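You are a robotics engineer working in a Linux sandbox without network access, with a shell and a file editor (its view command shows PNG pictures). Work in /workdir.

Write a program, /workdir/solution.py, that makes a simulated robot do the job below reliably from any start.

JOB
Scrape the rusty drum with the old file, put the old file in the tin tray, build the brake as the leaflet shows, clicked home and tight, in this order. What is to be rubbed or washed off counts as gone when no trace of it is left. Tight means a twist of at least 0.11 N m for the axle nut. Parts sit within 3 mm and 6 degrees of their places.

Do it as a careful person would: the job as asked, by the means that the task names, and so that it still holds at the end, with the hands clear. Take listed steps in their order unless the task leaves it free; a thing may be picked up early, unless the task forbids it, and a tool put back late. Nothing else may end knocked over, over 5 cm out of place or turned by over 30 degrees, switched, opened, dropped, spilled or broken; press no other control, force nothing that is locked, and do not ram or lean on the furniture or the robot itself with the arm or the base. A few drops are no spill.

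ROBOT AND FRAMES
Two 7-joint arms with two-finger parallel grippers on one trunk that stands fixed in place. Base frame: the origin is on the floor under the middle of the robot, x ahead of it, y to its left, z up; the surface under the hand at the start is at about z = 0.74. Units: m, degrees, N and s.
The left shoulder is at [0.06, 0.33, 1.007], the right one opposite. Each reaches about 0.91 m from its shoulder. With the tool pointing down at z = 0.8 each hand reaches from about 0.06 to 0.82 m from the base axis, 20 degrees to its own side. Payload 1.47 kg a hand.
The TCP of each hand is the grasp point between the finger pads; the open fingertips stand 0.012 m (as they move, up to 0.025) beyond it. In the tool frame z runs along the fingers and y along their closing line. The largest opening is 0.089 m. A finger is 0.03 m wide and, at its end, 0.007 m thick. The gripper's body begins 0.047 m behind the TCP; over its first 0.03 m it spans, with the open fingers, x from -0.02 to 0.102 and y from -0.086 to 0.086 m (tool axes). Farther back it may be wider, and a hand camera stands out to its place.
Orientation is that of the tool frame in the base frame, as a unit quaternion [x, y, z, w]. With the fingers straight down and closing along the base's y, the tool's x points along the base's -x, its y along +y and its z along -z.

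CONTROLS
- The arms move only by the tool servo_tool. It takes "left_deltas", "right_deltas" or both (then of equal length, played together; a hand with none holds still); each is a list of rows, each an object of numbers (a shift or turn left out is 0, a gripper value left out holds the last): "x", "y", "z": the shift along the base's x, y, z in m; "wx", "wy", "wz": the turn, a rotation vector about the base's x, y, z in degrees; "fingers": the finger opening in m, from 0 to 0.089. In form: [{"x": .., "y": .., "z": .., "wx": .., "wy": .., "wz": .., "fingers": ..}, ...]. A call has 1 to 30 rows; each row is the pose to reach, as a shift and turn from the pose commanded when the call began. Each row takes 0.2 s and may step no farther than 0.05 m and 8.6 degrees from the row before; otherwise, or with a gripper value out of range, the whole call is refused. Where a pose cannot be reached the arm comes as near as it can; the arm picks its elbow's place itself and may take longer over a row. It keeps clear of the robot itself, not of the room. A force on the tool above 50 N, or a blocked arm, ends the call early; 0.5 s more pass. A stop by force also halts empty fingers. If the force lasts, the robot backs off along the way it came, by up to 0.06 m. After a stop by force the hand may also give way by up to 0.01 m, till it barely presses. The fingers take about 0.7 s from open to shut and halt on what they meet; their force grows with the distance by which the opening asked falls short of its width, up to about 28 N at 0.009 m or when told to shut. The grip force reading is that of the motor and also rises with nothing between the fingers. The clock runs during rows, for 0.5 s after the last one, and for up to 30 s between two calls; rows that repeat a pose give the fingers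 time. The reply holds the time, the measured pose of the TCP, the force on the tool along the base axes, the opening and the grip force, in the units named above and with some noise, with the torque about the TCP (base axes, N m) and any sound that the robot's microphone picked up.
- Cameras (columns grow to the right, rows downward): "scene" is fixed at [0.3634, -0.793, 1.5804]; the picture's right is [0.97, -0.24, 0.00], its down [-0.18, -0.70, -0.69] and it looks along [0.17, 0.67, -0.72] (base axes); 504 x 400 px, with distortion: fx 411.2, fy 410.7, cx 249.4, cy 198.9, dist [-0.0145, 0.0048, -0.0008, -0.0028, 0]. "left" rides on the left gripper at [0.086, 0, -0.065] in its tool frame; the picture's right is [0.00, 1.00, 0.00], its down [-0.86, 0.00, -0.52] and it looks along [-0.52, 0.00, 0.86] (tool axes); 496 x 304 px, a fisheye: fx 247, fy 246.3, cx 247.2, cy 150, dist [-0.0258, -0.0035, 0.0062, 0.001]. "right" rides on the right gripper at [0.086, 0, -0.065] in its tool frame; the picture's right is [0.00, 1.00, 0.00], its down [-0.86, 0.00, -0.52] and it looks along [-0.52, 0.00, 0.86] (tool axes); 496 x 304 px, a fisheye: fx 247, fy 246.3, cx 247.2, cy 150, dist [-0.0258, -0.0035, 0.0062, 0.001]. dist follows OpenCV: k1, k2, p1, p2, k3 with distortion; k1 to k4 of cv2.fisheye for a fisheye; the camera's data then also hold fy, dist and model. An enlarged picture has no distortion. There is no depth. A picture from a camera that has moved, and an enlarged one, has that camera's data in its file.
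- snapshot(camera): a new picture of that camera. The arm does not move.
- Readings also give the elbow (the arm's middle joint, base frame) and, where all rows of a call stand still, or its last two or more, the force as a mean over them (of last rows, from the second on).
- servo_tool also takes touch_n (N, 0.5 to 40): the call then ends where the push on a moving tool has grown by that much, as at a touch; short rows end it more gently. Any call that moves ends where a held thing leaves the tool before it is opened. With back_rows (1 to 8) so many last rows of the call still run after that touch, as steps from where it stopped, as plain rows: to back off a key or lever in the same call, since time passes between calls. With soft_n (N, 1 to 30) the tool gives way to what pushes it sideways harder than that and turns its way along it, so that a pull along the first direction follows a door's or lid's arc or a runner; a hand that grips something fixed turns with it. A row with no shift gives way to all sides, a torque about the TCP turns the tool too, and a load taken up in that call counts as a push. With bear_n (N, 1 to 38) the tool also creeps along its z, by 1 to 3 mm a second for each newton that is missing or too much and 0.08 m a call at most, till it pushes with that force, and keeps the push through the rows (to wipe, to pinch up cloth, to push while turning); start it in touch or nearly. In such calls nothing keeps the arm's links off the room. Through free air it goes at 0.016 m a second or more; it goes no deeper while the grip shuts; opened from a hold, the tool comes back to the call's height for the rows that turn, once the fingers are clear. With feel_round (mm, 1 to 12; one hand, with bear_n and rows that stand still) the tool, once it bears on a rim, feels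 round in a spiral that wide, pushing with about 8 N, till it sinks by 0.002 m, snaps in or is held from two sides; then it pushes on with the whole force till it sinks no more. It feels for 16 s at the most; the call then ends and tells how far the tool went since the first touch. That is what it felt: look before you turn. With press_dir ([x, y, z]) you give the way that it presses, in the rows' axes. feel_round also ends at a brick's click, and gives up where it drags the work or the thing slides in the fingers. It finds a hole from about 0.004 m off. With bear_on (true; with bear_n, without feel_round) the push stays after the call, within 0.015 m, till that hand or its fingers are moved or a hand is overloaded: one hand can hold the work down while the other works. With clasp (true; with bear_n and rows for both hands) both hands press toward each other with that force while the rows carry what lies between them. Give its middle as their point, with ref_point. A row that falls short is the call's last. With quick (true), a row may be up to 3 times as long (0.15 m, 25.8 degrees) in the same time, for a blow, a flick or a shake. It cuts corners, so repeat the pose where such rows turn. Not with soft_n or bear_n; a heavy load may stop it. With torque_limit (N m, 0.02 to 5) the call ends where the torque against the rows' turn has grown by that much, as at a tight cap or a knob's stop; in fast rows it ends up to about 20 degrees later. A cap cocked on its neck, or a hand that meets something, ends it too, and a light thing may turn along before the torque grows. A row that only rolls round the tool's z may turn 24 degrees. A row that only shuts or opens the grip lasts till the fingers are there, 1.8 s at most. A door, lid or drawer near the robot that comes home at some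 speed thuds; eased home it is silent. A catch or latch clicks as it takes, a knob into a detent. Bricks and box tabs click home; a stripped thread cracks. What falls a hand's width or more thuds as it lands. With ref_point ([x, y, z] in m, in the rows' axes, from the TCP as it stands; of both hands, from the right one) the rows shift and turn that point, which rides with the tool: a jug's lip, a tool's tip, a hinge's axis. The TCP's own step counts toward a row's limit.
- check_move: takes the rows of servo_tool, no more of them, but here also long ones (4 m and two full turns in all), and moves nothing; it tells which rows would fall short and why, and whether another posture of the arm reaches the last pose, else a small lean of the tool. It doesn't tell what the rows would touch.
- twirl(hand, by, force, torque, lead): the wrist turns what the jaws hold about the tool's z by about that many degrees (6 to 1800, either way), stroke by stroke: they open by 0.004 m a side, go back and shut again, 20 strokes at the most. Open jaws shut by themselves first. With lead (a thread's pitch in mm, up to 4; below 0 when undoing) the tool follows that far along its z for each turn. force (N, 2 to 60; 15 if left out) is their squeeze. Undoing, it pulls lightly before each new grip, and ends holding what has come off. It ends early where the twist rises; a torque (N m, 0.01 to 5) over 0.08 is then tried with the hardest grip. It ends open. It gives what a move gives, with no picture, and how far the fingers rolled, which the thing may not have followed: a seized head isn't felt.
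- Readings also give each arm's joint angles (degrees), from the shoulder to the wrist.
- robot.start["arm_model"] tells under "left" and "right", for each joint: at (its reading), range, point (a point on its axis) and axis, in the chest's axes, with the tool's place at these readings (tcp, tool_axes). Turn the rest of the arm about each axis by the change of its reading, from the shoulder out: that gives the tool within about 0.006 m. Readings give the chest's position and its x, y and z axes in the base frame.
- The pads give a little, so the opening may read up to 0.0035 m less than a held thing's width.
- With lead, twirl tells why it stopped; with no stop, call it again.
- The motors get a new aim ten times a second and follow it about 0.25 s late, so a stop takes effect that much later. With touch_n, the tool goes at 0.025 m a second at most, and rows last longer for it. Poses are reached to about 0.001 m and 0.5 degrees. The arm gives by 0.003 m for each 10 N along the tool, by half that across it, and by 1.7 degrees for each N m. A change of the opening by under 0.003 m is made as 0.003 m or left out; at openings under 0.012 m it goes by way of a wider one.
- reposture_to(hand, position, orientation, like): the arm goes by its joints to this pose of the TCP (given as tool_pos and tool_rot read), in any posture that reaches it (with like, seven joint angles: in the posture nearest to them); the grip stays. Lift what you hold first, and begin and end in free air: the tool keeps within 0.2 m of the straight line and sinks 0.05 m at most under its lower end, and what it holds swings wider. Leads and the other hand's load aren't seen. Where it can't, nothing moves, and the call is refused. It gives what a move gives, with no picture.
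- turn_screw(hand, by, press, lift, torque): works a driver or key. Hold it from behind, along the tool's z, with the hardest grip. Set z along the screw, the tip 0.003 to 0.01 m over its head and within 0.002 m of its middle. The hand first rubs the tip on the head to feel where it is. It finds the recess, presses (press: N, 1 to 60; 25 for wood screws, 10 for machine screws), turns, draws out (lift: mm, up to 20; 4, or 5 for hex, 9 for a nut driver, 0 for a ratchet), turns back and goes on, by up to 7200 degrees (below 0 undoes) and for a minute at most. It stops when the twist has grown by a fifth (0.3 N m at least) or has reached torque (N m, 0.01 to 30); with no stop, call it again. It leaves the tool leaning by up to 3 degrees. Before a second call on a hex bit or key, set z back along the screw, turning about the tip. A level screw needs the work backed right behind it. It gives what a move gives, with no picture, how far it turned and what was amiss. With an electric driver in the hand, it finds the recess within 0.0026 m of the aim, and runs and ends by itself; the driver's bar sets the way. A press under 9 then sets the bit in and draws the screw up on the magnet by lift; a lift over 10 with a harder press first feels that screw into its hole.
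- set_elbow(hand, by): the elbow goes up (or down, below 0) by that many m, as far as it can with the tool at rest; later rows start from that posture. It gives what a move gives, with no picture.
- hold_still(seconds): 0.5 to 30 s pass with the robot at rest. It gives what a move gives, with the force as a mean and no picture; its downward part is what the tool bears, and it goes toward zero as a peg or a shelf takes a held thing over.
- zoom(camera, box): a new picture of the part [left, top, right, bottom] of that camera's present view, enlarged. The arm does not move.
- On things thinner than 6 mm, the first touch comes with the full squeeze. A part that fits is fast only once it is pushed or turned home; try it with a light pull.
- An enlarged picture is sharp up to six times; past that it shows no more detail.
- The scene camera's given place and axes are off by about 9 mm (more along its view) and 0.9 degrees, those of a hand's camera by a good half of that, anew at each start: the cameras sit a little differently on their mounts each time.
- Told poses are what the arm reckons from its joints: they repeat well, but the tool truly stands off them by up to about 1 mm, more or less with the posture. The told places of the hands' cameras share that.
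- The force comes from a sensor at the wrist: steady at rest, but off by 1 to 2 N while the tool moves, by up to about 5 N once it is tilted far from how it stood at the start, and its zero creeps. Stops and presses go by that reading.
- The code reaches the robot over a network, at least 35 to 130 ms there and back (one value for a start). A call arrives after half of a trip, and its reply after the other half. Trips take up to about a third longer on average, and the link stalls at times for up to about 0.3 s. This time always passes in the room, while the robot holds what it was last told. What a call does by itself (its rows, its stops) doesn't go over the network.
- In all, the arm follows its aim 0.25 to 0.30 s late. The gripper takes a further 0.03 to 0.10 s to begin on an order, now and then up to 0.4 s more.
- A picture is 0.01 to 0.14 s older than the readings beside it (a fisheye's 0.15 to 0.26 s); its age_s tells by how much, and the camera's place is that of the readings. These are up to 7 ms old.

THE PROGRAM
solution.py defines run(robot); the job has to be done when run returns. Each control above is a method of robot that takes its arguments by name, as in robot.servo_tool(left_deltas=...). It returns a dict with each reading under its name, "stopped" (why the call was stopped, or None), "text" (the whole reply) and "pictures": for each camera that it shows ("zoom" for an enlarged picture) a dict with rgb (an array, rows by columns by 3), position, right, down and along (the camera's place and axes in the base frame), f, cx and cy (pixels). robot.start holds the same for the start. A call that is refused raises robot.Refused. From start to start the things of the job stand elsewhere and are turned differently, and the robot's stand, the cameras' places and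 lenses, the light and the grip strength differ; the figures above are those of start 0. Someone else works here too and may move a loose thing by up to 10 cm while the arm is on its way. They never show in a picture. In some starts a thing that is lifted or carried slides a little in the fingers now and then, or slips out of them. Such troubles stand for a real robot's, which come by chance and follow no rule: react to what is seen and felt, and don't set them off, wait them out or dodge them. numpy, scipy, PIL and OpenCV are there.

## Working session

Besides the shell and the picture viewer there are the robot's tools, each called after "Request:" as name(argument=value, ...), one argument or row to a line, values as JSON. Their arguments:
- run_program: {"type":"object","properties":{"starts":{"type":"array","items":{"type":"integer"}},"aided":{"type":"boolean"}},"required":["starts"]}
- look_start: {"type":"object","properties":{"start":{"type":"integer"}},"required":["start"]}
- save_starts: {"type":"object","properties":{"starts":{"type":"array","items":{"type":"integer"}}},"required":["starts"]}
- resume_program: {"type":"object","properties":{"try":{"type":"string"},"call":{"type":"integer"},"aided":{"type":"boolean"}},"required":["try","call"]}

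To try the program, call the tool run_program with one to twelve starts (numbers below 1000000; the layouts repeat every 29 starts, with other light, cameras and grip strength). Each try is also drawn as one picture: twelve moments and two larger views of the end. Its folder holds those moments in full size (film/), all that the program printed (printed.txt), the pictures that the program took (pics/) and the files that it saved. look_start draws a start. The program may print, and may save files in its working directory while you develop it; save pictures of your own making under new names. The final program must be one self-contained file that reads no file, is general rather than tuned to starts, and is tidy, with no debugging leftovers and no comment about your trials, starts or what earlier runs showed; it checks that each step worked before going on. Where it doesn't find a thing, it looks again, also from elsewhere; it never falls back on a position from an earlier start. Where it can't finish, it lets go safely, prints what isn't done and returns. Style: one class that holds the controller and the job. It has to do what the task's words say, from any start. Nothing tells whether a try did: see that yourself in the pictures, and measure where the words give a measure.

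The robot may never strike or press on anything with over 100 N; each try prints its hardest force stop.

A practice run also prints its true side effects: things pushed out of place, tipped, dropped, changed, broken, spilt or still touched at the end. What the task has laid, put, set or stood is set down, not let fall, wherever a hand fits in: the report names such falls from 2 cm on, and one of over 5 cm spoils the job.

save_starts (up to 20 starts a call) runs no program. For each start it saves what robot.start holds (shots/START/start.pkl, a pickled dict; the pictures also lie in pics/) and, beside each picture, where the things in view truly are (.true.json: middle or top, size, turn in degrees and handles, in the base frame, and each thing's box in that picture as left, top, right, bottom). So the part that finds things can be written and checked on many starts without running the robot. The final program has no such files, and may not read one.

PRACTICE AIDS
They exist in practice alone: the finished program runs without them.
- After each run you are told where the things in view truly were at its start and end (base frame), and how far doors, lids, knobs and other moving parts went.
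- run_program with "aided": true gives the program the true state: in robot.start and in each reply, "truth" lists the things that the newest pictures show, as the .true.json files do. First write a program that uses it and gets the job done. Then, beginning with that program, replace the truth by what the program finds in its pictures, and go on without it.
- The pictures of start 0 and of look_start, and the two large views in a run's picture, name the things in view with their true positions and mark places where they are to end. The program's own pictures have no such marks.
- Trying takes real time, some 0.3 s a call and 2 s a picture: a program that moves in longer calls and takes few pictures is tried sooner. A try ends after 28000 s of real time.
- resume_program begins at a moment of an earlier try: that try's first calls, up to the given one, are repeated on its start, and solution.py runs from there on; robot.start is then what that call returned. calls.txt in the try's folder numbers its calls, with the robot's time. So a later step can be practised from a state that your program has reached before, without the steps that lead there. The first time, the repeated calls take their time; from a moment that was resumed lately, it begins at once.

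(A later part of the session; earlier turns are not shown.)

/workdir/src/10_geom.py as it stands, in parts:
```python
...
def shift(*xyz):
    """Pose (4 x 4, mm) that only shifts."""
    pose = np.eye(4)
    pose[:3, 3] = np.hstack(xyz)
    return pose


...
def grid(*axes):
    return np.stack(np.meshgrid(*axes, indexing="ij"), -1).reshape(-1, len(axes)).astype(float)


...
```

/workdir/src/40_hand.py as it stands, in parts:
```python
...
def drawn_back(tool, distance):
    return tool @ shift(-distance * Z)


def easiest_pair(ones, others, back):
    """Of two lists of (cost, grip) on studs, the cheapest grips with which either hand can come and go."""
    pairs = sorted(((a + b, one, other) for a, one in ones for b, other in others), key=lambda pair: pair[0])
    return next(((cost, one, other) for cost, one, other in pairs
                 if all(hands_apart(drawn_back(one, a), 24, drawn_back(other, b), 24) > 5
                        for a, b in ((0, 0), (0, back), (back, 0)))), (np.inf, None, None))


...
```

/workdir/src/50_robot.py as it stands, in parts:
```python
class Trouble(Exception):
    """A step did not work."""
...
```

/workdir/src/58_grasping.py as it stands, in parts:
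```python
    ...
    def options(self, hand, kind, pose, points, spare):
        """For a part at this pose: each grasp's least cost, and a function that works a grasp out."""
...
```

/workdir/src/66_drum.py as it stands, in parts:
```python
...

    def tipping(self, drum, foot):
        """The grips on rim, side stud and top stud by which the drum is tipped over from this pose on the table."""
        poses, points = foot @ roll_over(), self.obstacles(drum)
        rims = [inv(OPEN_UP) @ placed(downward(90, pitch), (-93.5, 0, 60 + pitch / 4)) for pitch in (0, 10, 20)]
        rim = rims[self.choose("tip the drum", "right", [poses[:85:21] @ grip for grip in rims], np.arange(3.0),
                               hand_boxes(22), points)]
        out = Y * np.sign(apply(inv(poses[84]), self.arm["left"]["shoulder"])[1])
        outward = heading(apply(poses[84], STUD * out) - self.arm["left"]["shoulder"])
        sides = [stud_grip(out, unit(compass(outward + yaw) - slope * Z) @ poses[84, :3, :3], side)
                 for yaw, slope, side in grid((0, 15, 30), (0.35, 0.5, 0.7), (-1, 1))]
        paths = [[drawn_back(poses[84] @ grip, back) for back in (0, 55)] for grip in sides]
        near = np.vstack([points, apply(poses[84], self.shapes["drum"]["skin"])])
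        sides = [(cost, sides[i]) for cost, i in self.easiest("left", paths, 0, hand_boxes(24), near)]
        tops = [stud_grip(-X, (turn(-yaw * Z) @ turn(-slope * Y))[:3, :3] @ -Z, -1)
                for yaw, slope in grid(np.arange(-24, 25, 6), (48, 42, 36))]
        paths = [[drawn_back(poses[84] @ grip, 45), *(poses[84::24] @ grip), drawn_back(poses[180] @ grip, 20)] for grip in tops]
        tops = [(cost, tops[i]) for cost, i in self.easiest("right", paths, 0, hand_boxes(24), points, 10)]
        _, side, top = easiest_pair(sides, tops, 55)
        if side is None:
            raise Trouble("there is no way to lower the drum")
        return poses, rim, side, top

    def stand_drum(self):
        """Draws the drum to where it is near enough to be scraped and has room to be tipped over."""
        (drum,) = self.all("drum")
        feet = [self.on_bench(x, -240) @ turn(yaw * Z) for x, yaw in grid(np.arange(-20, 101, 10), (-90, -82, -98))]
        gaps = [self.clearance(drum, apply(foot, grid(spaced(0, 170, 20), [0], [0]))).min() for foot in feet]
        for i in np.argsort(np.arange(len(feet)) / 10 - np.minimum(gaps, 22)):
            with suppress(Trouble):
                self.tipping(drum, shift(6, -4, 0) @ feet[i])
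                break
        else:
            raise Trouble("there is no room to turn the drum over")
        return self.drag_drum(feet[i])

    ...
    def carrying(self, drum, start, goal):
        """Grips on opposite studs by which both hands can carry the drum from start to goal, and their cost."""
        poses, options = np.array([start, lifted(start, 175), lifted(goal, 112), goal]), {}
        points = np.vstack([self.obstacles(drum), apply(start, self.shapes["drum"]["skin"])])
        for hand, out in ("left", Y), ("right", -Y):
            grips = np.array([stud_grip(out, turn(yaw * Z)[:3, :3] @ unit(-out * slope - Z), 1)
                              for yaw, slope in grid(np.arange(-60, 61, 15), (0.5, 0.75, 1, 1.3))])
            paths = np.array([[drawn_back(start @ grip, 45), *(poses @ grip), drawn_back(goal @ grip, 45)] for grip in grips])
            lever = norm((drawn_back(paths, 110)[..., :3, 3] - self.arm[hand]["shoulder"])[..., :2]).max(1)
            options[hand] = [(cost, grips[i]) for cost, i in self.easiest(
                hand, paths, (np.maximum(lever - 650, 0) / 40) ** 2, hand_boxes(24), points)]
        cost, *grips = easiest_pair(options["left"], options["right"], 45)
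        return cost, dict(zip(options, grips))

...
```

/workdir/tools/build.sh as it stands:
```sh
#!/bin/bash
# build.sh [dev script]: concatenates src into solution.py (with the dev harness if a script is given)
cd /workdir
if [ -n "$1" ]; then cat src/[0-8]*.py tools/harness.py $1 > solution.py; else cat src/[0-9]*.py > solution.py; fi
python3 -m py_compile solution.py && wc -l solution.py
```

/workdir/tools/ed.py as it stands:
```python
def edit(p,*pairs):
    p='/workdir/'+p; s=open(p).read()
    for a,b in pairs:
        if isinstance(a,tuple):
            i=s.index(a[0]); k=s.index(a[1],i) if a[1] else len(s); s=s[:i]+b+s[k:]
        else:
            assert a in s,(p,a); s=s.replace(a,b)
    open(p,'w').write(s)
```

```bash
cd /workdir && cat src/62_scrape.py src/55_survey.py && sed -n '/^STEPS/,$p' src/40_hand.py | head -150; cat tools/harness.py; cat tools/sims.sh
```

```text
    # ------------------------------------------------------------ scraping

    def take_file(self):
        """Gets the file into the right hand, in line with the fingers; the left hand offers it by the blade."""
        (file,), grasps = self.all("file"), self.grasps("file")
        by_handle = [(0, spin @ file_grip()) for spin in grasps["spins"]]
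        by_blade = [(cost, grip) for cost, grip in zip(grasps["cost"], grasps["tool"])
                    if grip[0, 3] > 20 and abs(grip[0, 2]) < 0.1]
        if self.load["right"] is not file:
            for hand, takes in ("left", by_handle), ("right", by_blade):
                gives = self.ranked("file", self.options(hand, "file", file["pose"], self.obstacles(file), 9), 200)
                _, give, take, pose = self.passing("file", hand, gives, takes)
                if pose is not None:
                    break
            else:
                raise Trouble("there is no way to take the file")
            self.pick(hand, file, *give[1:])
            if hand == "left":
                self.hand_over(hand, take[1], pose)
        if norm(apply(file["held"], FILE_END) - apply(inv(file_grip()), FILE_END)) > 30 or abs(file["held"][0, 1]) < 0.9:
            for hand, takes in ("right", by_blade), ("left", by_handle):
                _, _, take, pose = self.passing("file", hand, [(0, inv(file["held"]))], takes)
                if pose is None:
                    raise Trouble("there is no way to grip the file anew")
                self.hand_over(hand, take[1], pose)
        return file

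    def scrape_sector(self, drum, azimuth, count):
        """Rubs the file's end to and fro over one sector of the drum's floor.

        The file stands upright and moves along the fingers' closing line, so that it cannot swing in them.
        """
        hand, file, floor = "right", self.take_file(), apply(drum["pose"], 41.5 * Z)
        across = compass(heading(floor - self.arm[hand]["shoulder"]) - 90)

        def holding(yaw, lean, side=0, radius=57, height=0):
            upright = turn(lean * across) @ downward(azimuth + side + yaw)
            upright = upright @ turn(np.degrees(np.arcsin(file["held"][0, 0])) * -Y)
            return placed(upright, floor + radius * compass(azimuth + side) + height * Z) @ shift(-apply(file["held"], FILE_END))

        ways = grid((0, 180), np.arange(0, 13, 1.5))
        paths = [[holding(*way, height=60), *(holding(*way, side, 77) for side in (-42, 0, 42))] for way in ways]
        way = ways[self.choose("reach into the drum", hand, paths, ways[:, 1], hand_boxes(24), self.obstacles(file), 20)]
        self.travel(hand, holding(*way, height=72))
        self.check_load(hand)
        pose, borne = self.glance(hand, drum, (1, 1, 0.1, 0.01, 0.01, 0.1))
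        if borne is not None and borne < 0.45:
            raise Surprise("the drum is not where it was")
        drum["pose"], floor = pose, apply(pose, 41.5 * Z)
        self.align(hand, holding(*way, height=50))
        free = self.force(hand)
        self.move(hand, holding(*way, height=-14), touch_n=2)
        self.press(hand, 12)
        eye, end = self.mount[hand][:3, 3], apply(file["held"], FILE_END)
        sunk = (floor - apply(self.tool(hand), end))[2]
        if abs(sunk) > 14:
            self.rise(hand, 70)
            raise Surprise("the file does not reach the drum's floor")
        file["held"] = shift(-sunk * (end - eye) / (end - eye)[2]) @ file["held"]
        track = [holding(*way, *point) for point in strokes(38.5 + 0.55 * way[1], 76.5, count)]
        for first in range(0, len(track), 28):
            sunk = (apply(self.aim[hand] @ file["held"], FILE_END) - floor)[2]
            if sunk < -12:
                break
            ahead = [lifted(pose, sunk) for pose in track[first:first + 28]]
            self.follow({hand: between(self.aim[hand], ahead[0]) + ahead[1:]}, bear_n=12, press_dir=[0, 0, -1])
            self.check_hold(hand)
        self.unload(hand, free)
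        self.rise(hand, 15)
        self.move(hand, holding(*way, height=72))

    def rusty_sectors(self, drum):
        """The sectors of the drum's floor that still show rust."""
        views = self.screened(self.views(apply(drum["pose"], 41.5 * Z), 95, 3, 22, "right"), drum)
        azimuths = rust_left(self.shapes["drum"], drum["pose"], views)
        return [sector for sector in SECTORS if (np.abs(wrap(azimuths - sector)) < 1 + 180 / len(SECTORS)).any()]

    def scrape_drum(self):
        drum = self.examine_big("drum", 115, 0) if self.load["right"] else self.stand_drum()
        for _ in range(4):
            while self.rusty:
                self.scrape_sector(drum, self.rusty[0], 40)
                self.rusty.pop(0)
            self.rusty = self.rusty_sectors(drum)
            if not self.rusty:
                return
        print("There may be a trace of rust left.")

    def stow_file(self):
        """Stands the file's end in the tray and lowers the handle; the file swings in the fingers till it lies."""
        hand, file = "right", self.take_file()
        tray = self.examine_big("tray", 170, 6)

        def laying(yaw, slant, slope):
            lying = tray["pose"] @ turn(yaw * Z) @ shift(14 * Z) @ turn(-90 * X)
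            handle = apply(lying @ turn(slope * Z, FILE_END), file_grip()[:3, 3])
            return placed(lying @ file_grip(slant), handle)

        ways = grid((0, 180), (38, 46, 54))
        paths = [[laying(*way, 5.5), lifted(laying(*way, way[1]), 30)] for way in ways]
        yaw, slant = ways[self.choose("reach the tray", hand, paths, ways[:, 1] / 8, hand_boxes(34), self.obstacles(file))]
        self.travel(hand, lifted(laying(yaw, slant, slant), 45))
        self.check_load(hand)
        slid = apply(inv(file["held"]), np.zeros(3))[0] - file_grip()[0, 3]
        path = [tray["pose"] @ turn(yaw * Z) @ shift(slid, 0, 0) @ inv(tray["pose"] @ turn(yaw * Z)) @ laying(yaw, slant, slope)
                for slope in spaced(2, slant, 4)[::-1]]
        self.move(hand, lifted(path[0], 25))
        self.follow({hand: path}, touch_n=5)
        if (self.tool(hand) - path[-1])[2, 3] > 14:
            self.rise(hand, 150)
            raise Surprise("the file does not go into the tray")
        self.let_go(hand, 10)
        self.rise(hand, 60)
        file["pose"] = tray["pose"] @ turn(yaw * Z) @ shift(16 * Z)
        if not self.examine(file, 12) or (np.abs(apply(inv(tray["pose"]) @ file["pose"], [FILE_END, -FILE_END])) > (148, 43, 26)).any():
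            self.forget(file)
            raise Surprise("the file does not lie in the tray")
        file["fixed"] = tray["fixed"] = True
    # ------------------------------------------------------------ finding things

    def all(self, kind):
        return [thing for thing in self.things if thing["kind"] == kind]

    def forget(self, thing):
        self.things = [other for other in self.things if other is not thing]

    def missing(self):
        return [kind for kind, (count, _) in STOCK.items() for _ in range(count - len(self.all(kind)))]

    def on_bench(self, x, y, height=0):
        """Pose at this place on the table, in the axes of the plate."""
        return self.plate @ shift(x, y, height - 60)

    def find_plate(self):
        """Finds the backing plate, and by it how the cameras truly sit and how the two arms agree."""
        shape, starts = self.shapes["plate"], [pinhole(self.lens[hand], self.tool(hand)) for hand in self.arm]
        places = grid(spaced(-200, 200, 4), spaced(-250, 250, 4), (-20, 0, 20))
        self.plate = search(shape, [shift(600, 0, self.table + 60)], places, starts, 6, 1)[0]
        self.things = [dict(kind="plate", pose=self.plate, fixed=True)]
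        sheet = locate(self.shapes["leaflet"], self.on_bench(270, -30), starts, (100, 190), 18)[0]
        self.things.append(dict(kind="leaflet", pose=sheet))
        seen = {}
        for hand in self.arm:
            for count in (4, 6):
                views = self.views(self.plate[:3, 3] + 20 * Z, 115, count, hand=hand)
                self.mount[hand], seen[hand], borne = hand_eye(shape, self.plate, views, MOUNT)
                if borne > 0.7:
                    break
            else:
                raise Trouble("the backing plate was not found")
        self.bias["right"] = (seen["left"] - seen["right"])[:3, 3]
        self.aim["right"] = self.tool("right")
        self.plate = frame(Z, seen["left"][:3, 0] + seen["right"][:3, 0], seen["left"][:3, 3])
        self.table = sheet[2, 3] = self.plate[2, 3] - 60
        self.things[0]["pose"] = self.plate
        self.things.append(dict(kind="block", pose=self.on_bench(-196, -59), fixed=True))

    def spot(self, kind, pose, views, spans, swing):
        """The pose and support of a big thing near this pose; the drum's turn is told by its studs."""
        if not views:
            return pose, 0
        pose, borne = locate(self.shapes[kind], pose, views, spans, swing)
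        if kind != "drum":
            return pose, borne
        turned = [pose @ turn(yaw * Z) for yaw in np.arange(-45, 45, 1.5)]
        pose = search(self.shapes["studs"], turned, np.zeros((1, 3)), views, 1.5, 1)[0]
        pose, shares = fit(self.shapes[kind], pose, views, STANDING)
        return pose, shares.mean()

    def find_big(self, views):
        """Finds the board, the leaflet, the drum and the tray, near their last places if they have any."""
        spot = self.on_bench(50, -320)
        for kind, poses, spans, swing in (("board", [self.on_bench(-20, 385)], (12, 12), 2),
                                          ("leaflet", [self.on_bench(270, -30)], (100, 190), 18),
                                          ("drum", [spot @ OPEN_UP, spot], (190, 210), 0),
                                          ("tray", [self.on_bench(-160, -320) @ turn(90 * Z)], (130, 170), 45)):
            known = self.all(kind)
            if any(thing.get("fixed") for thing in known):
                continue
            for places, span, spin in ([thing["pose"] for thing in known], (16, 16), min(swing, 3)), (poses, spans, swing):
                pose, borne = max((self.spot(kind, pose, self.facing(views, dict(kind=kind, pose=pose), 0.3)[:6], span, spin)
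                                   for pose in places), key=lambda found: found[1], default=(None, 0))
                if borne > 0.52 or kind == "board" and places:
                    self.things = [thing for thing in self.things if thing["kind"] != kind]
                    self.things.append(dict(kind=kind, pose=pose, fixed=kind == "board"))
                    break
        self.board = self.all("board")[0]["pose"]

    def facing(self, views, thing, share):
        """Those views that show at least this share of a thing, nearest first."""
        skin = self.shapes[thing["kind"]]["skin"]
        points = apply(thing["pose"], skin[::len(skin) // 60 + 1])
        return sorted((view for view in views if in_sight(view, points).mean() > share),
                      key=lambda view: norm(view["pose"][:3, 3] - points.mean(0)))

    def examine(self, thing, span=8):
        """Looks closely at a thing that is thought to lie at about its pose; tells whether it is there."""
        centre, radius = self.ball(thing)
        views = self.screened(self.views(centre, max(42, radius + 14)), thing)
        if len(views) < 2:
            return False
        pose, borne = recognise(thing["kind"], self.shapes[thing["kind"]], centre, views, span, thing["pose"])
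        if borne > 0.62:
            thing["pose"] = pose
        return borne > 0.62

    def examine_big(self, kind, radius, swing):
        """Makes sure of where the drum or the tray stands."""
        (thing,) = self.all(kind)
        views = self.screened(self.views(self.ball(thing)[0], radius, 2, 30, "right"), thing)
        pose, borne = self.spot(kind, thing["pose"], views, (30, 30), swing)
        if borne < 0.45:
            raise Surprise("the " + kind + " is not where it was")
        thing["pose"] = pose
        return thing

    def find_parts(self, views, skipped):
        """Guesses from colours where the missing things lie, and makes sure of each from close by."""
        axes = [np.arange(low, high, CELL) for low, high in BENCH.T]
        spots, size = apply(self.plate, grid(*axes, [0])), tuple(map(len, axes))
        on_plate, points = norm((spots - self.plate[:3, 3])[:, :2]) < 97, self.obstacles(*self.all("board"), *self.all("block"))
        spots[:, 2] = np.where(on_plate, self.plate[2, 3], self.ground(spots)) + 5
        fields = {}
        for where, level in ((~on_plate, 0), (on_plate, self.plate[2, 3] + 2)):
            for look, values in colour_map(spots[where], views, points[points[:, 2] > level]).items():
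                fields.setdefault(look, np.zeros(size, np.float32)).ravel()[where] = values

        def cells(thing):
            return (apply(inv(self.plate) @ thing["pose"], self.shapes[thing["kind"]]["skin"])[:, :2] - BENCH[0])[:, ::-1] / CELL

        free = np.ones(size, np.float32)
        for thing in skipped:
            cv2.fillConvexPoly(free, cv2.convexHull(cells(thing).astype(np.int32)), 0)
        for kind in self.missing():
            shape, untried = self.shapes[kind], free.copy()
            for _ in range(4):
                score, cell, pose = best_footprint(kind, shape, fields[STOCK[kind][1]] * untried)
                if score < 0.25:
                    break
                thing = dict(kind=kind, pose=placed(pose, spots[cell]) @ shift(-shape["middle"]))
                thing["pose"] = lifted(thing["pose"], spots[cell, 2] - 5 - self.span(thing)[0])
                untried *= 1 - stamp(cells(thing), size, 2)
                if self.examine(thing) and all(norm(self.ball(thing)[0] - self.ball(other)[0]) > 8 for other in self.things):
                    self.things.append(thing)
                    free *= 1 - stamp(cells(thing), size, 2)
                    break

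    def survey(self):
        """Looks over the bench, forgets what is no longer in its place and finds what is missing."""
        for aside in ((0, 0), (-40, -90), (40, 90)):
            views = [view for tile in TILES for view in self.views(self.on_bench(*np.add(tile, aside))[:3, 3], 250, 2, 30)]
            self.find_big(views)
            for thing in [thing for thing in self.things if thing["kind"] in STOCK and not thing.get("fixed")
                          and not any(thing is load for load in self.load.values())]:
                near = self.facing(self.screened(views, thing), thing, 0.7)[:3]
                pose, shares = fit(self.shapes[thing["kind"]], thing["pose"], near, (0.5, 0.5, 0.5, 1, 1, 1))
                if near and shares.mean() < 0.55:
                    self.forget(thing)
            self.find_parts(views, self.all("leaflet") + self.all("tray") * (not any(aside)))
            if not self.missing() and self.all("drum") and self.all("tray"):
                return
        raise Trouble("not found: " + ", ".join(self.missing() + [kind for kind in ("drum", "tray") if not self.all(kind)]))

STEPS = [("cylinder", shift(66, 0, 16.3), 10),
         ("shoe", turn(90 * Z), 30), ("shoe", turn(-90 * Z), 30),
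         ("spring", shift(40, 0, 21), 13), ("spring", shift(-40, 0, 21), 13),
         ("coil", shift(0, 69, 23.5), 25), ("coil", shift(0, -69, 23.5), 25),
         ("retainer", shift(0, 69, 35.3), 10), ("retainer", shift(0, -69, 35.3), 10),
         ("bearing", shift(0, 0, 18), 86), ("spacer", shift(0, 0, 44), 74),
         ("drum", shift(0, 0, 3), 0),
         ("bearing", shift(0, 0, 72.5), 32), ("nut", shift(0, 0, 82), 22), ("cap", shift(0, 0, 82), 34)]

SNAPS = ("cylinder", "spring", "retainer", "cap")

# The bench in the axes of the plate, which is bolted to it: its top, and the places that are looked over.
BENCH = np.array([(-284, -640), (400, 742)])
TILES = [(-130, 130), (-130, 450), (160, 470), (160, 200), (50, -280), (-170, -250)]


# ================= DEV HARNESS (not part of the final program) =================
import pickle, traceback, time
np.set_printoptions(precision=1, suppress=True, linewidth=190)
ARM0 = {'left': {'at': [86.88, -32.02, -47.3, 107.95, -23.08, 94.51, -137.68], 'range': [[-175.0, 175.0], [-116.0, 118.0], [-175.0, 175.0], [-3.0, 181.0], [-175.0, 175.0], [-95.0, 178.0], [-175.0, 175.0]], 'point': [[0.06, 0.33, 0.0], [0.06, 0.33, 0.0], [0.0516, 0.4851, 0.2484], [0.0917, 0.4571, 0.2673], [0.3602, 0.2534, 0.3661], [0.3602, 0.2534, 0.3661], [0.4166, 0.2022, 0.2692]], 'axis': [[0.0, 0.0, -1.0], [0.9985, 0.0543, 0.0], [0.0288, -0.5294, -0.8479], [0.6432, 0.6591, -0.3897], [-0.7368, 0.6713, -0.0808], [0.6734, 0.7392, 0.0011], [-0.0024, 0.0007, 1.0]], 'tcp': [0.417, 0.2021, 0.1194], 'tool_axes': [[-1.0, 0.0003, -0.0024], [0.0003, 1.0, -0.0007], [0.0024, -0.0007, -1.0]]}, 'right': {'at': [56.77, -24.31, -19.02, 109.67, -7.73, 93.42, -141.1], 'range': [[-175.0, 175.0], [-116.0, 118.0], [-175.0, 175.0], [-3.0, 181.0], [-175.0, 175.0], [-95.0, 178.0], [-175.0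, 175.0]], 'point': [[0.06, -0.33, 0.0], [0.06, -0.33, 0.0], [-0.0061, -0.4309, 0.267], [0.033, -0.4024, 0.2874], [0.3021, -0.1989, 0.3846], [0.3021, -0.1989, 0.3846], [0.3613, -0.1512, 0.2876]], 'axis': [[0.0, 0.0, 1.0], [-0.8364, 0.548, 0.0], [-0.2257, -0.3444, 0.9113], [-0.6281, 0.7665, 0.1342], [0.7772, 0.6264, 0.0598], [-0.6275, 0.7786, -0.0001], [0.0001, 0.0, -1.0]], 'tcp': [0.3614, -0.1512, 0.1378], 'tool_axes': [[-1.0, 0.0005, -0.0001], [0.0005, 1.0, 0.0], [0.0001, 0.0, -1.0]]}}
LOG = []; TRUTH = {}; LINES = []; _print = print
def print(*a, **k):
    s = ' '.join(map(str, a)); LINES.append(s)
    if 'SIMMED' in globals(): s.startswith(' .') or _print(s)
    else: open('detail.txt', 'a').write(s + '\n')


class Proxy:
    def __init__(s, robot):
        s.r = robot; s.Refused = robot.Refused; s.start = dict(robot.start); s.n = 0; s.truth = robot.start.get('truth')
        s.start.setdefault('arm_model', ARM0)
        if 'left' not in s.start.get('pictures', {}):
            lens = dict(f=247.0, fy=246.3, cx=247.2, cy=150.0, rgb=np.zeros((304, 496, 3), np.uint8), dist=[-0.0258, -0.0035, 0.0062, 0.001], model='fisheye')
            s.start['pictures'] = dict(left=lens, right=lens)
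        if 'left_tool_pos' not in s.start:
            s.start.update({k: v for k, v in robot.hold_still(seconds=0.5).items() if k != 'pictures'})

    def __getattr__(s, name):
        def call(**kw):
            s.n += 1
            try: r = getattr(s.r, name)(**kw)
            except s.Refused as e:
                print('   #%d REFUSED %s: %s' % (s.n, name, e), flush=True); raise
            s.truth = r.get('truth') or s.truth
            for t in r.get('truth') or []: TRUTH[t['name'], tuple(t.get('centre', t.get('top')))] = t
            if name not in ('zoom', 'snapshot', 'check_move'):
                t = [l[:150].split('; the commanded')[0] for l in r['text'].split('\n') if l and not l.startswith(('left_', 'right_', 'chest', 'time', 'left joints', 'right joints', 'truth'))]
                t = [l for l in t if 'changed by as much as was asked' not in l and not l.startswith('stops so far') and 'mean' not in l[:40]]
                if t: print('   #%d %s:' % (s.n, name[:5]), ' | '.join(t) if name != 'twirl' else ' | '.join(l for l in r['text'].split('\n') if l and not l.startswith(('left_', 'right_', 'chest', 'time'))), flush=True)
                hs = [h for h in ('left', 'right') if h + '_deltas' in kw or kw.get('hand') == h]
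                if hs: print(' .#%d t%.0f %s' % (s.n, r['time'], name[:5]), *[x for h in hs for x in (h[0], 1000 * np.array(r[h + '_tool_pos']), 'F', np.array(r[h + '_contact_force']), 'M', (100 * np.array(r[h + '_wrist_torque'])).round().astype(int), 'w%.1f g%.0f' % (1000 * r[h + '_grip_width'], r[h + '_gripper_force']), 'n%d' % len(kw.get(h + '_deltas', [])))], {k: v for k, v in kw.items() if k.endswith('_n') or k == 'feel_round'} or '')
            return r
        return call


def keep(j, view, tag, **more):
    LOG.append(dict(view={k: view[k] for k in ('rgb', 'pose', 'f', 'c', 'hand', 'tool', 'fingers')}, tag=tag, n=j.robot.n, tools={h: j.tool(h) for h in j.arm}, widths={h: j.width(h) for h in j.arm}, **more)); return view


def say(j, h, tag, goal=None):
    t = j.tool(h)
    print('#%d t%.0f %s %s' % (j.robot.n, j.state['time'], tag, h), *([t[:3, 3]] if goal is None else ('off', (t - goal)[:3, 3], twist(goal, t))), 'F', j.force(h), 'w %.1f' % j.width(h), flush=True)


def tap(name, after):
    old = getattr(BrakeJob, name)
    def new(j, *a, **k):
        first = len(LOG); r = old(j, *a, **k); after(j, r, first, *a, **k); return r
    setattr(BrakeJob, name, new)


def mark(first, kind, pose, tag):
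    for e in LOG[first:]: e['over'] = [(kind, pose)]; e['tag'] = tag + ' ' + kind


def _glance(j, r, first, hand, th, *a, **k):
    mark(first, th['kind'], r[0], 'held' if th is j.load[hand] else 'glance'); R = j.tool(hand)[:3, :3] if th is j.load[hand] else np.eye(3)
    print('   [%d] %s' % (first, LOG[-1]['tag']), (apply(r[0], j.shapes[th['kind']]['middle']) - j.ball(th)[0]) @ R, twist(th['pose'], r[0]) @ R, 'q', r[1] and round(r[1], 2), flush=True)


def _examine(j, r, first, th, *a, **k):
    mark(first, th['kind'], th['pose'], 'exam')
    if not r or VERBOSE: print('   [%d] examine' % first, th['kind'], r, j.ball(th)[0], 'tilt %.0f' % angle(th['pose'][:3, 2], Z), flush=True)


VERBOSE = False; DEEP = False; CHECK = {}; WATCH = []
tap('picture', lambda j, r, first, *a, **k: keep(j, r, 'view')); tap('glance', _glance); tap('examine', _examine)
tap('survey', lambda j, r, first: print('#%d t%.0f surveyed' % (j.robot.n, j.state['time']), flush=True))
tap('pick', lambda j, r, first, h, th, i, tool: say(j, h, 'picked %s lean %.0f' % (th['kind'], angle(tool[:3, 2], -Z))))
tap('slide', lambda j, r, first, th: print('   slid', th['kind'], j.ball(th)[0]))
tap('set_down', lambda j, r, first, h, *a, **k: say(j, h, 'set down'))
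tap('examine_big', lambda j, r, first, kind, *a: (mark(first, kind, r['pose'], 'big'), print('   [%d]' % first, kind, apply(inv(j.plate), r['pose'][:3, 3]), 'yaw %.1f' % heading(r['pose'][:3, 0]))))
tap('grab', lambda j, r, first, h, *a: say(j, h, 'grabbed', j.aim[h]))
tap('scrape_sector', lambda j, r, first, d, az, n: print('#%d t%.0f scraped' % (j.robot.n, j.state['time']), az, apply(j.load['right']['held'], FILE_END), j.width('right')))
tap('hand_over', lambda j, r, first, h, *a: say(j, OTHER[h], 'taken over'))
tap('press', lambda j, r, first, h, f, *a, **k: WATCH and say(j, h, '  press %g %s' % (f, k or ''), WATCH[0] @ inv(j.load[h]['held']) if j.load[h] else placed(j.tool(h), WATCH[0][:3, 3])))
tap('follow', lambda j, r, first, paths, *a, **k: DEEP and WATCH and [say(j, h, '     follow', WATCH[0] @ inv(j.load[h]['held'])) for h in paths if j.load[h]])
tap('unload', lambda j, r, first, h, f: WATCH and j.load[h] and say(j, h, '  unloaded', WATCH[0] @ inv(j.load[h]['held']) if j.load[h] else None))
tap('move', lambda j, r, first, h, *a, **k: WATCH and 'touch_n' in k and j.load[h] and say(j, h, '  touch', WATCH[0] @ inv(j.load[h]['held'])))
tap('carry', lambda j, r, first, d, goal, *a, **k: print('   carried', (d['pose'] - j.plate)[:3, 3], 'lag', *[(j.tool(h) - j.aim[h])[:3, 3] for h in j.arm], 'F', *[j.force(h) for h in j.arm], 'w %.1f %.1f' % tuple(j.width(h) for h in j.arm)))
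_seat = BrakeJob.seat
def seat_(j, h, goal, *a):
    WATCH[:] = [goal]
    try: return _seat(j, h, goal, *a)
    finally: WATCH.clear()
BrakeJob.seat = seat_
_poke = BrakeJob.poke
def poke_(j, th, point):
    WATCH[:] = [shift(point + fingertip(0) * Z)]
    try: r = _poke(j, th, point); print('   poked', th['kind'], r); return r
    finally: WATCH.clear()
BrakeJob.poke = poke_
FIELDS = ('things', 'plate', 'board', 'table', 'mount', 'bias', 'load', 'rusty')


def checkpoint(j, name):
    CHECK[name] = (j.robot.n, pickle.dumps({k: getattr(j, k) for k in FIELDS})); print('== CHECKPOINT', name, 'call', j.robot.n, 't%.0f' % j.state['time'], flush=True)


def run(robot):
    j = BrakeJob(Proxy(robot))
    if 'RESUME' in globals():
        j.robot.n = RESUME[1]; vars(j).update(pickle.loads(bytes.fromhex(RESUME[2]))); j.aim = {h: j.tool(h) for h in j.arm}
    try: main(j)
    except Exception: print(''.join(l for l in traceback.format_exc().splitlines(True) if '~~' not in l and '^^' not in l)[-900:])
    finally:
        if 'SIMMED' not in globals():
            _print('\n'.join(l[:110] for l in LINES if l.startswith(('Looking', 'MODE', 'There', 'Not', 'Done')))[-500:]); _print([l for l in LINES if 'CHECKP' in l][-1:], LINES[-1].strip()[-90:])
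        pickle.dump(dict(log=LOG, things=j.things, mount=j.mount, plate=j.plate, check=CHECK, truth=list(TRUTH.values())), open('log.pkl', 'wb'))


def which(j):
    s = j.robot.start
    return {-1509829: 0, -1239422: 1, -1938821: 2, -1707225: 3, -1598267: 4, -2243191: 5, -1050430: 6, -1207398: 7, -1290254: 8, -788536: 9, -2004119: 10, -1128596: 11, -921331: 12, -1971270: 13, -1965335: 14, -2227204: 15, -2036321: 16, -1167628: 17, -2037276: 18, -2822108: 19}.get(round(s["left_tool_pos"][0]*1e4+s["right_tool_pos"][1]*1e7))
#!/bin/bash
cd /workdir; printf '%s\n' "$@" | xargs -P2 -I{} sh -c 'timeout 280 python3 tools/sim.py {} > /tmp/sim{}.txt 2>&1'
for n in "$@"; do echo "--- $n: $(grep -c 'set down' /tmp/sim$n.txt) staged, $(grep -c 'taken over' /tmp/sim$n.txt) passed; $(grep CHECKP /tmp/sim$n.txt | tail -1) $(tail -1 /tmp/sim$n.txt)"; grep "SIM\|DEBUG\|Trouble:\|Error\|Looking\|rust views [012]" /tmp/sim$n.txt | uniq | cut -c1-170; done
```

```bash
cd /workdir && sed -n '/^def stud_grip/,/^STEPS/p' src/40_hand.py; sed -n '/^def hands_apart/,/^def /p;/^def easiest_pair/,/^def /p' src/40_hand.py; tools/build.sh a6.py; time tools/sims.sh 16 5 9 1
```

```text
def stud_grip(out, way, side):
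    """The tool's pose, pointing this way, on the drum's stud that lies toward out; side is the camera's, along z."""
    tool = drawn_back(frame(way, side * Z, STUD * out), fingertip(9) - 10)
    return lifted(tool, 48.5 - apply(tool, corners_of(hand_boxes(9)[:1]))[:, 2].min())


def roll_over():
    """The drum's pose at each degree as it is tipped over toward x, from open side up to studs up.

    Early on it is drawn back as well, so that it stays within reach of both arms.
    """
    rim, poses = np.array([(60, 0, 73), (92, 0, 46), (95, 0, 43), (97.5, 0, 10), (97.5, 0, 5), (95, 0, 0)]), [OPEN_UP]
    for _ in range(180):
        points = apply(poses[-1], rim)
        poses.append(turn(Y, points[apply(turn(Y / 2), points)[:, 2].argmin()]) @ poses[-1])
    return np.array([shift(-np.interp(tilt, (6, 38), (0, 75)) * X) @ pose for tilt, pose in enumerate(poses)])


def strokes(inner, outer, count):
    """Angles and radii of a zigzag over a sector of the drum's floor; it lingers by the hub and by the wall."""
    way = []
    for i in range(count):
        radius = np.interp((i, i + 1), (count / 7, count - count / 7), (inner, outer))
        half = (180 / len(SECTORS) + np.degrees(7 / radius)) * (-1) ** i * [1, -1]
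        way.append(np.linspace(*zip(half, radius), int(np.ptp(half) / 7.6) + 2)[1:])
    return np.vstack([[(side, inner) for side in spaced(0, 180 / len(SECTORS) + np.degrees(7 / inner), 7)], *way])


FILE_END, SECTORS = 125 * X, np.arange(6) * 60 + 30
OPEN_UP = shift(73 * Z) @ turn(180 * X)
OTHER = dict(left="right", right="left")
HEADROOM, MARGIN = 58, 26
THREAD, TIGHT = 1.5, 0.2

# ---------------------------------------------------------------- the job

# What lies about: how many of each, and the colour by which it is told from the bench.
STOCK = dict(file=(1, "odd"), shoe=(2, "odd"), spring=(2, "red"), bearing=(2, "odd"), cap=(1, "grey"),
             cylinder=(1, "odd"), spacer=(1, "dark"), coil=(2, "green"), nut=(1, "odd"), retainer=(2, "odd"))

# The leaflet's steps: the part, its pose on the backing plate and the height from which it is brought down.
STEPS = [("cylinder", shift(66, 0, 16.3), 10),
def hands_apart(one, one_opening, other, other_opening):
    """Free distance between two hands."""
    return min(box_distance(hand_boxes(one_opening), apply(inv(one) @ other, hand_frame(other_opening)), 12),
               box_distance(hand_boxes(other_opening), apply(inv(other) @ one, hand_frame(one_opening)), 12))


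def drawn_back(tool, distance):
def easiest_pair(ones, others, back):
    """Of two lists of (cost, grip) on studs, the cheapest grips with which either hand can come and go."""
    pairs = sorted(((a + b, one, other) for a, one in ones for b, other in others), key=lambda pair: pair[0])
    return next(((cost, one, other) for cost, one, other in pairs
                 if all(hands_apart(drawn_back(one, a), 24, drawn_back(other, b), 24) > 5
                        for a, b in ((0, 0), (0, back), (back, 0)))), (np.inf, None, None))


def make_arm(model, chest):
2251 solution.py
--- 16: 3 staged, 2 passed; == CHECKPOINT e call 484 t669 cpu 77
SIM: unreachable right [ 614.5 -614.   859.8]
--- 5: 1 staged, 0 passed; == CHECKPOINT e call 247 t380 cpu 18
SIM: unreachable right [ 603.5 -612.1  859.8]
--- 9: 4 staged, 2 passed; == CHECKPOINT e call 504 t685 cpu 88
--- 1: 0 staged, 1 passed; == CHECKPOINT e call 304 t717 cpu 18
real	1m47.536s
user	3m21.571s
sys	0m1.028s
```

```bash
cd /workdir && cat > /tmp/e.py <<'EOF'
exec(open('/workdir/tools/ed.py').read())
edit('src/40_hand.py',("def easiest_pair(ones, others, back):","def easiest_pair(ones, others, back, gap):"),
 ("drawn_back(other, b), 24) > 5","drawn_back(other, b), 24) > gap"))
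edit('src/66_drum.py',("def tipping(self, drum, foot):","def tipping(self, drum, foot, gaps=(5, 3, 1.5)):"),
 ("grid((0, 15, 30), (0.35, 0.5, 0.7), (-1, 1))]","grid((-10, 0, 10, 20, 30), (0.25, 0.35, 0.5, 0.7), (-1, 1))]"),
 ("""        _, side, top = easiest_pair(sides, tops, 55)
        if side is None:
            raise Trouble("there is no way to lower the drum")
        return poses, rim, side, top
""","""        for gap in gaps:
            _, side, top = easiest_pair(sides, tops, 55, gap)
            if side is not None:
                return poses, rim, side, top
        raise Trouble("there is no way to lower the drum")
"""),
 ("self.tipping(drum, shift(6, -4, 0) @ feet[i])","self.tipping(drum, shift(6, -4, 0) @ feet[i], [5])"),
 ('easiest_pair(options["left"], options["right"], 45)','easiest_pair(options["left"], options["right"], 45, 5)'))
EOF
python3 /tmp/e.py; tools/build.sh a6.py; time tools/sims.sh 10 14 15 2 12 13 0 3 17 5
```

```text
2252 solution.py
--- 10: 0 staged, 0 passed; == CHECKPOINT e call 210 t323 cpu 20
SIM: unreachable right [ 588.  -609.7  859.8]
--- 14: 0 staged, 0 passed; == CHECKPOINT e call 212 t331 cpu 20
--- 15: 0 staged, 0 passed; == CHECKPOINT e call 212 t317 cpu 24
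--- 2: 0 staged, 1 passed; == CHECKPOINT e call 300 t708 cpu 26
SIM: unreachable right [ 619.5 -556.1  859.8]
--- 12: 0 staged, 1 passed; == CHECKPOINT e call 296 t704 cpu 25
--- 13: 0 staged, 1 passed; == CHECKPOINT e call 304 t714 cpu 21
SIM: unreachable right [ 606.4 -573.6  850.9]
--- 0: 2 staged, 2 passed; == CHECKPOINT e call 457 t635 cpu 77
SIM: unreachable right [ 625.8 -571.7  855.7]
--- 3: 3 staged, 2 passed; == CHECKPOINT e call 488 t675 cpu 77
SIM: unreachable right [ 606.3 -566.9  855.7]
--- 17: 1 staged, 2 passed; == CHECKPOINT e call 435 t599 cpu 75
--- 5: 1 staged, 0 passed; == CHECKPOINT e call 247 t380 cpu 21
SIM: unreachable right [ 603.5 -612.1  859.8]
real	3m42.254s
user	6m26.831s
sys	0m2.461s
```

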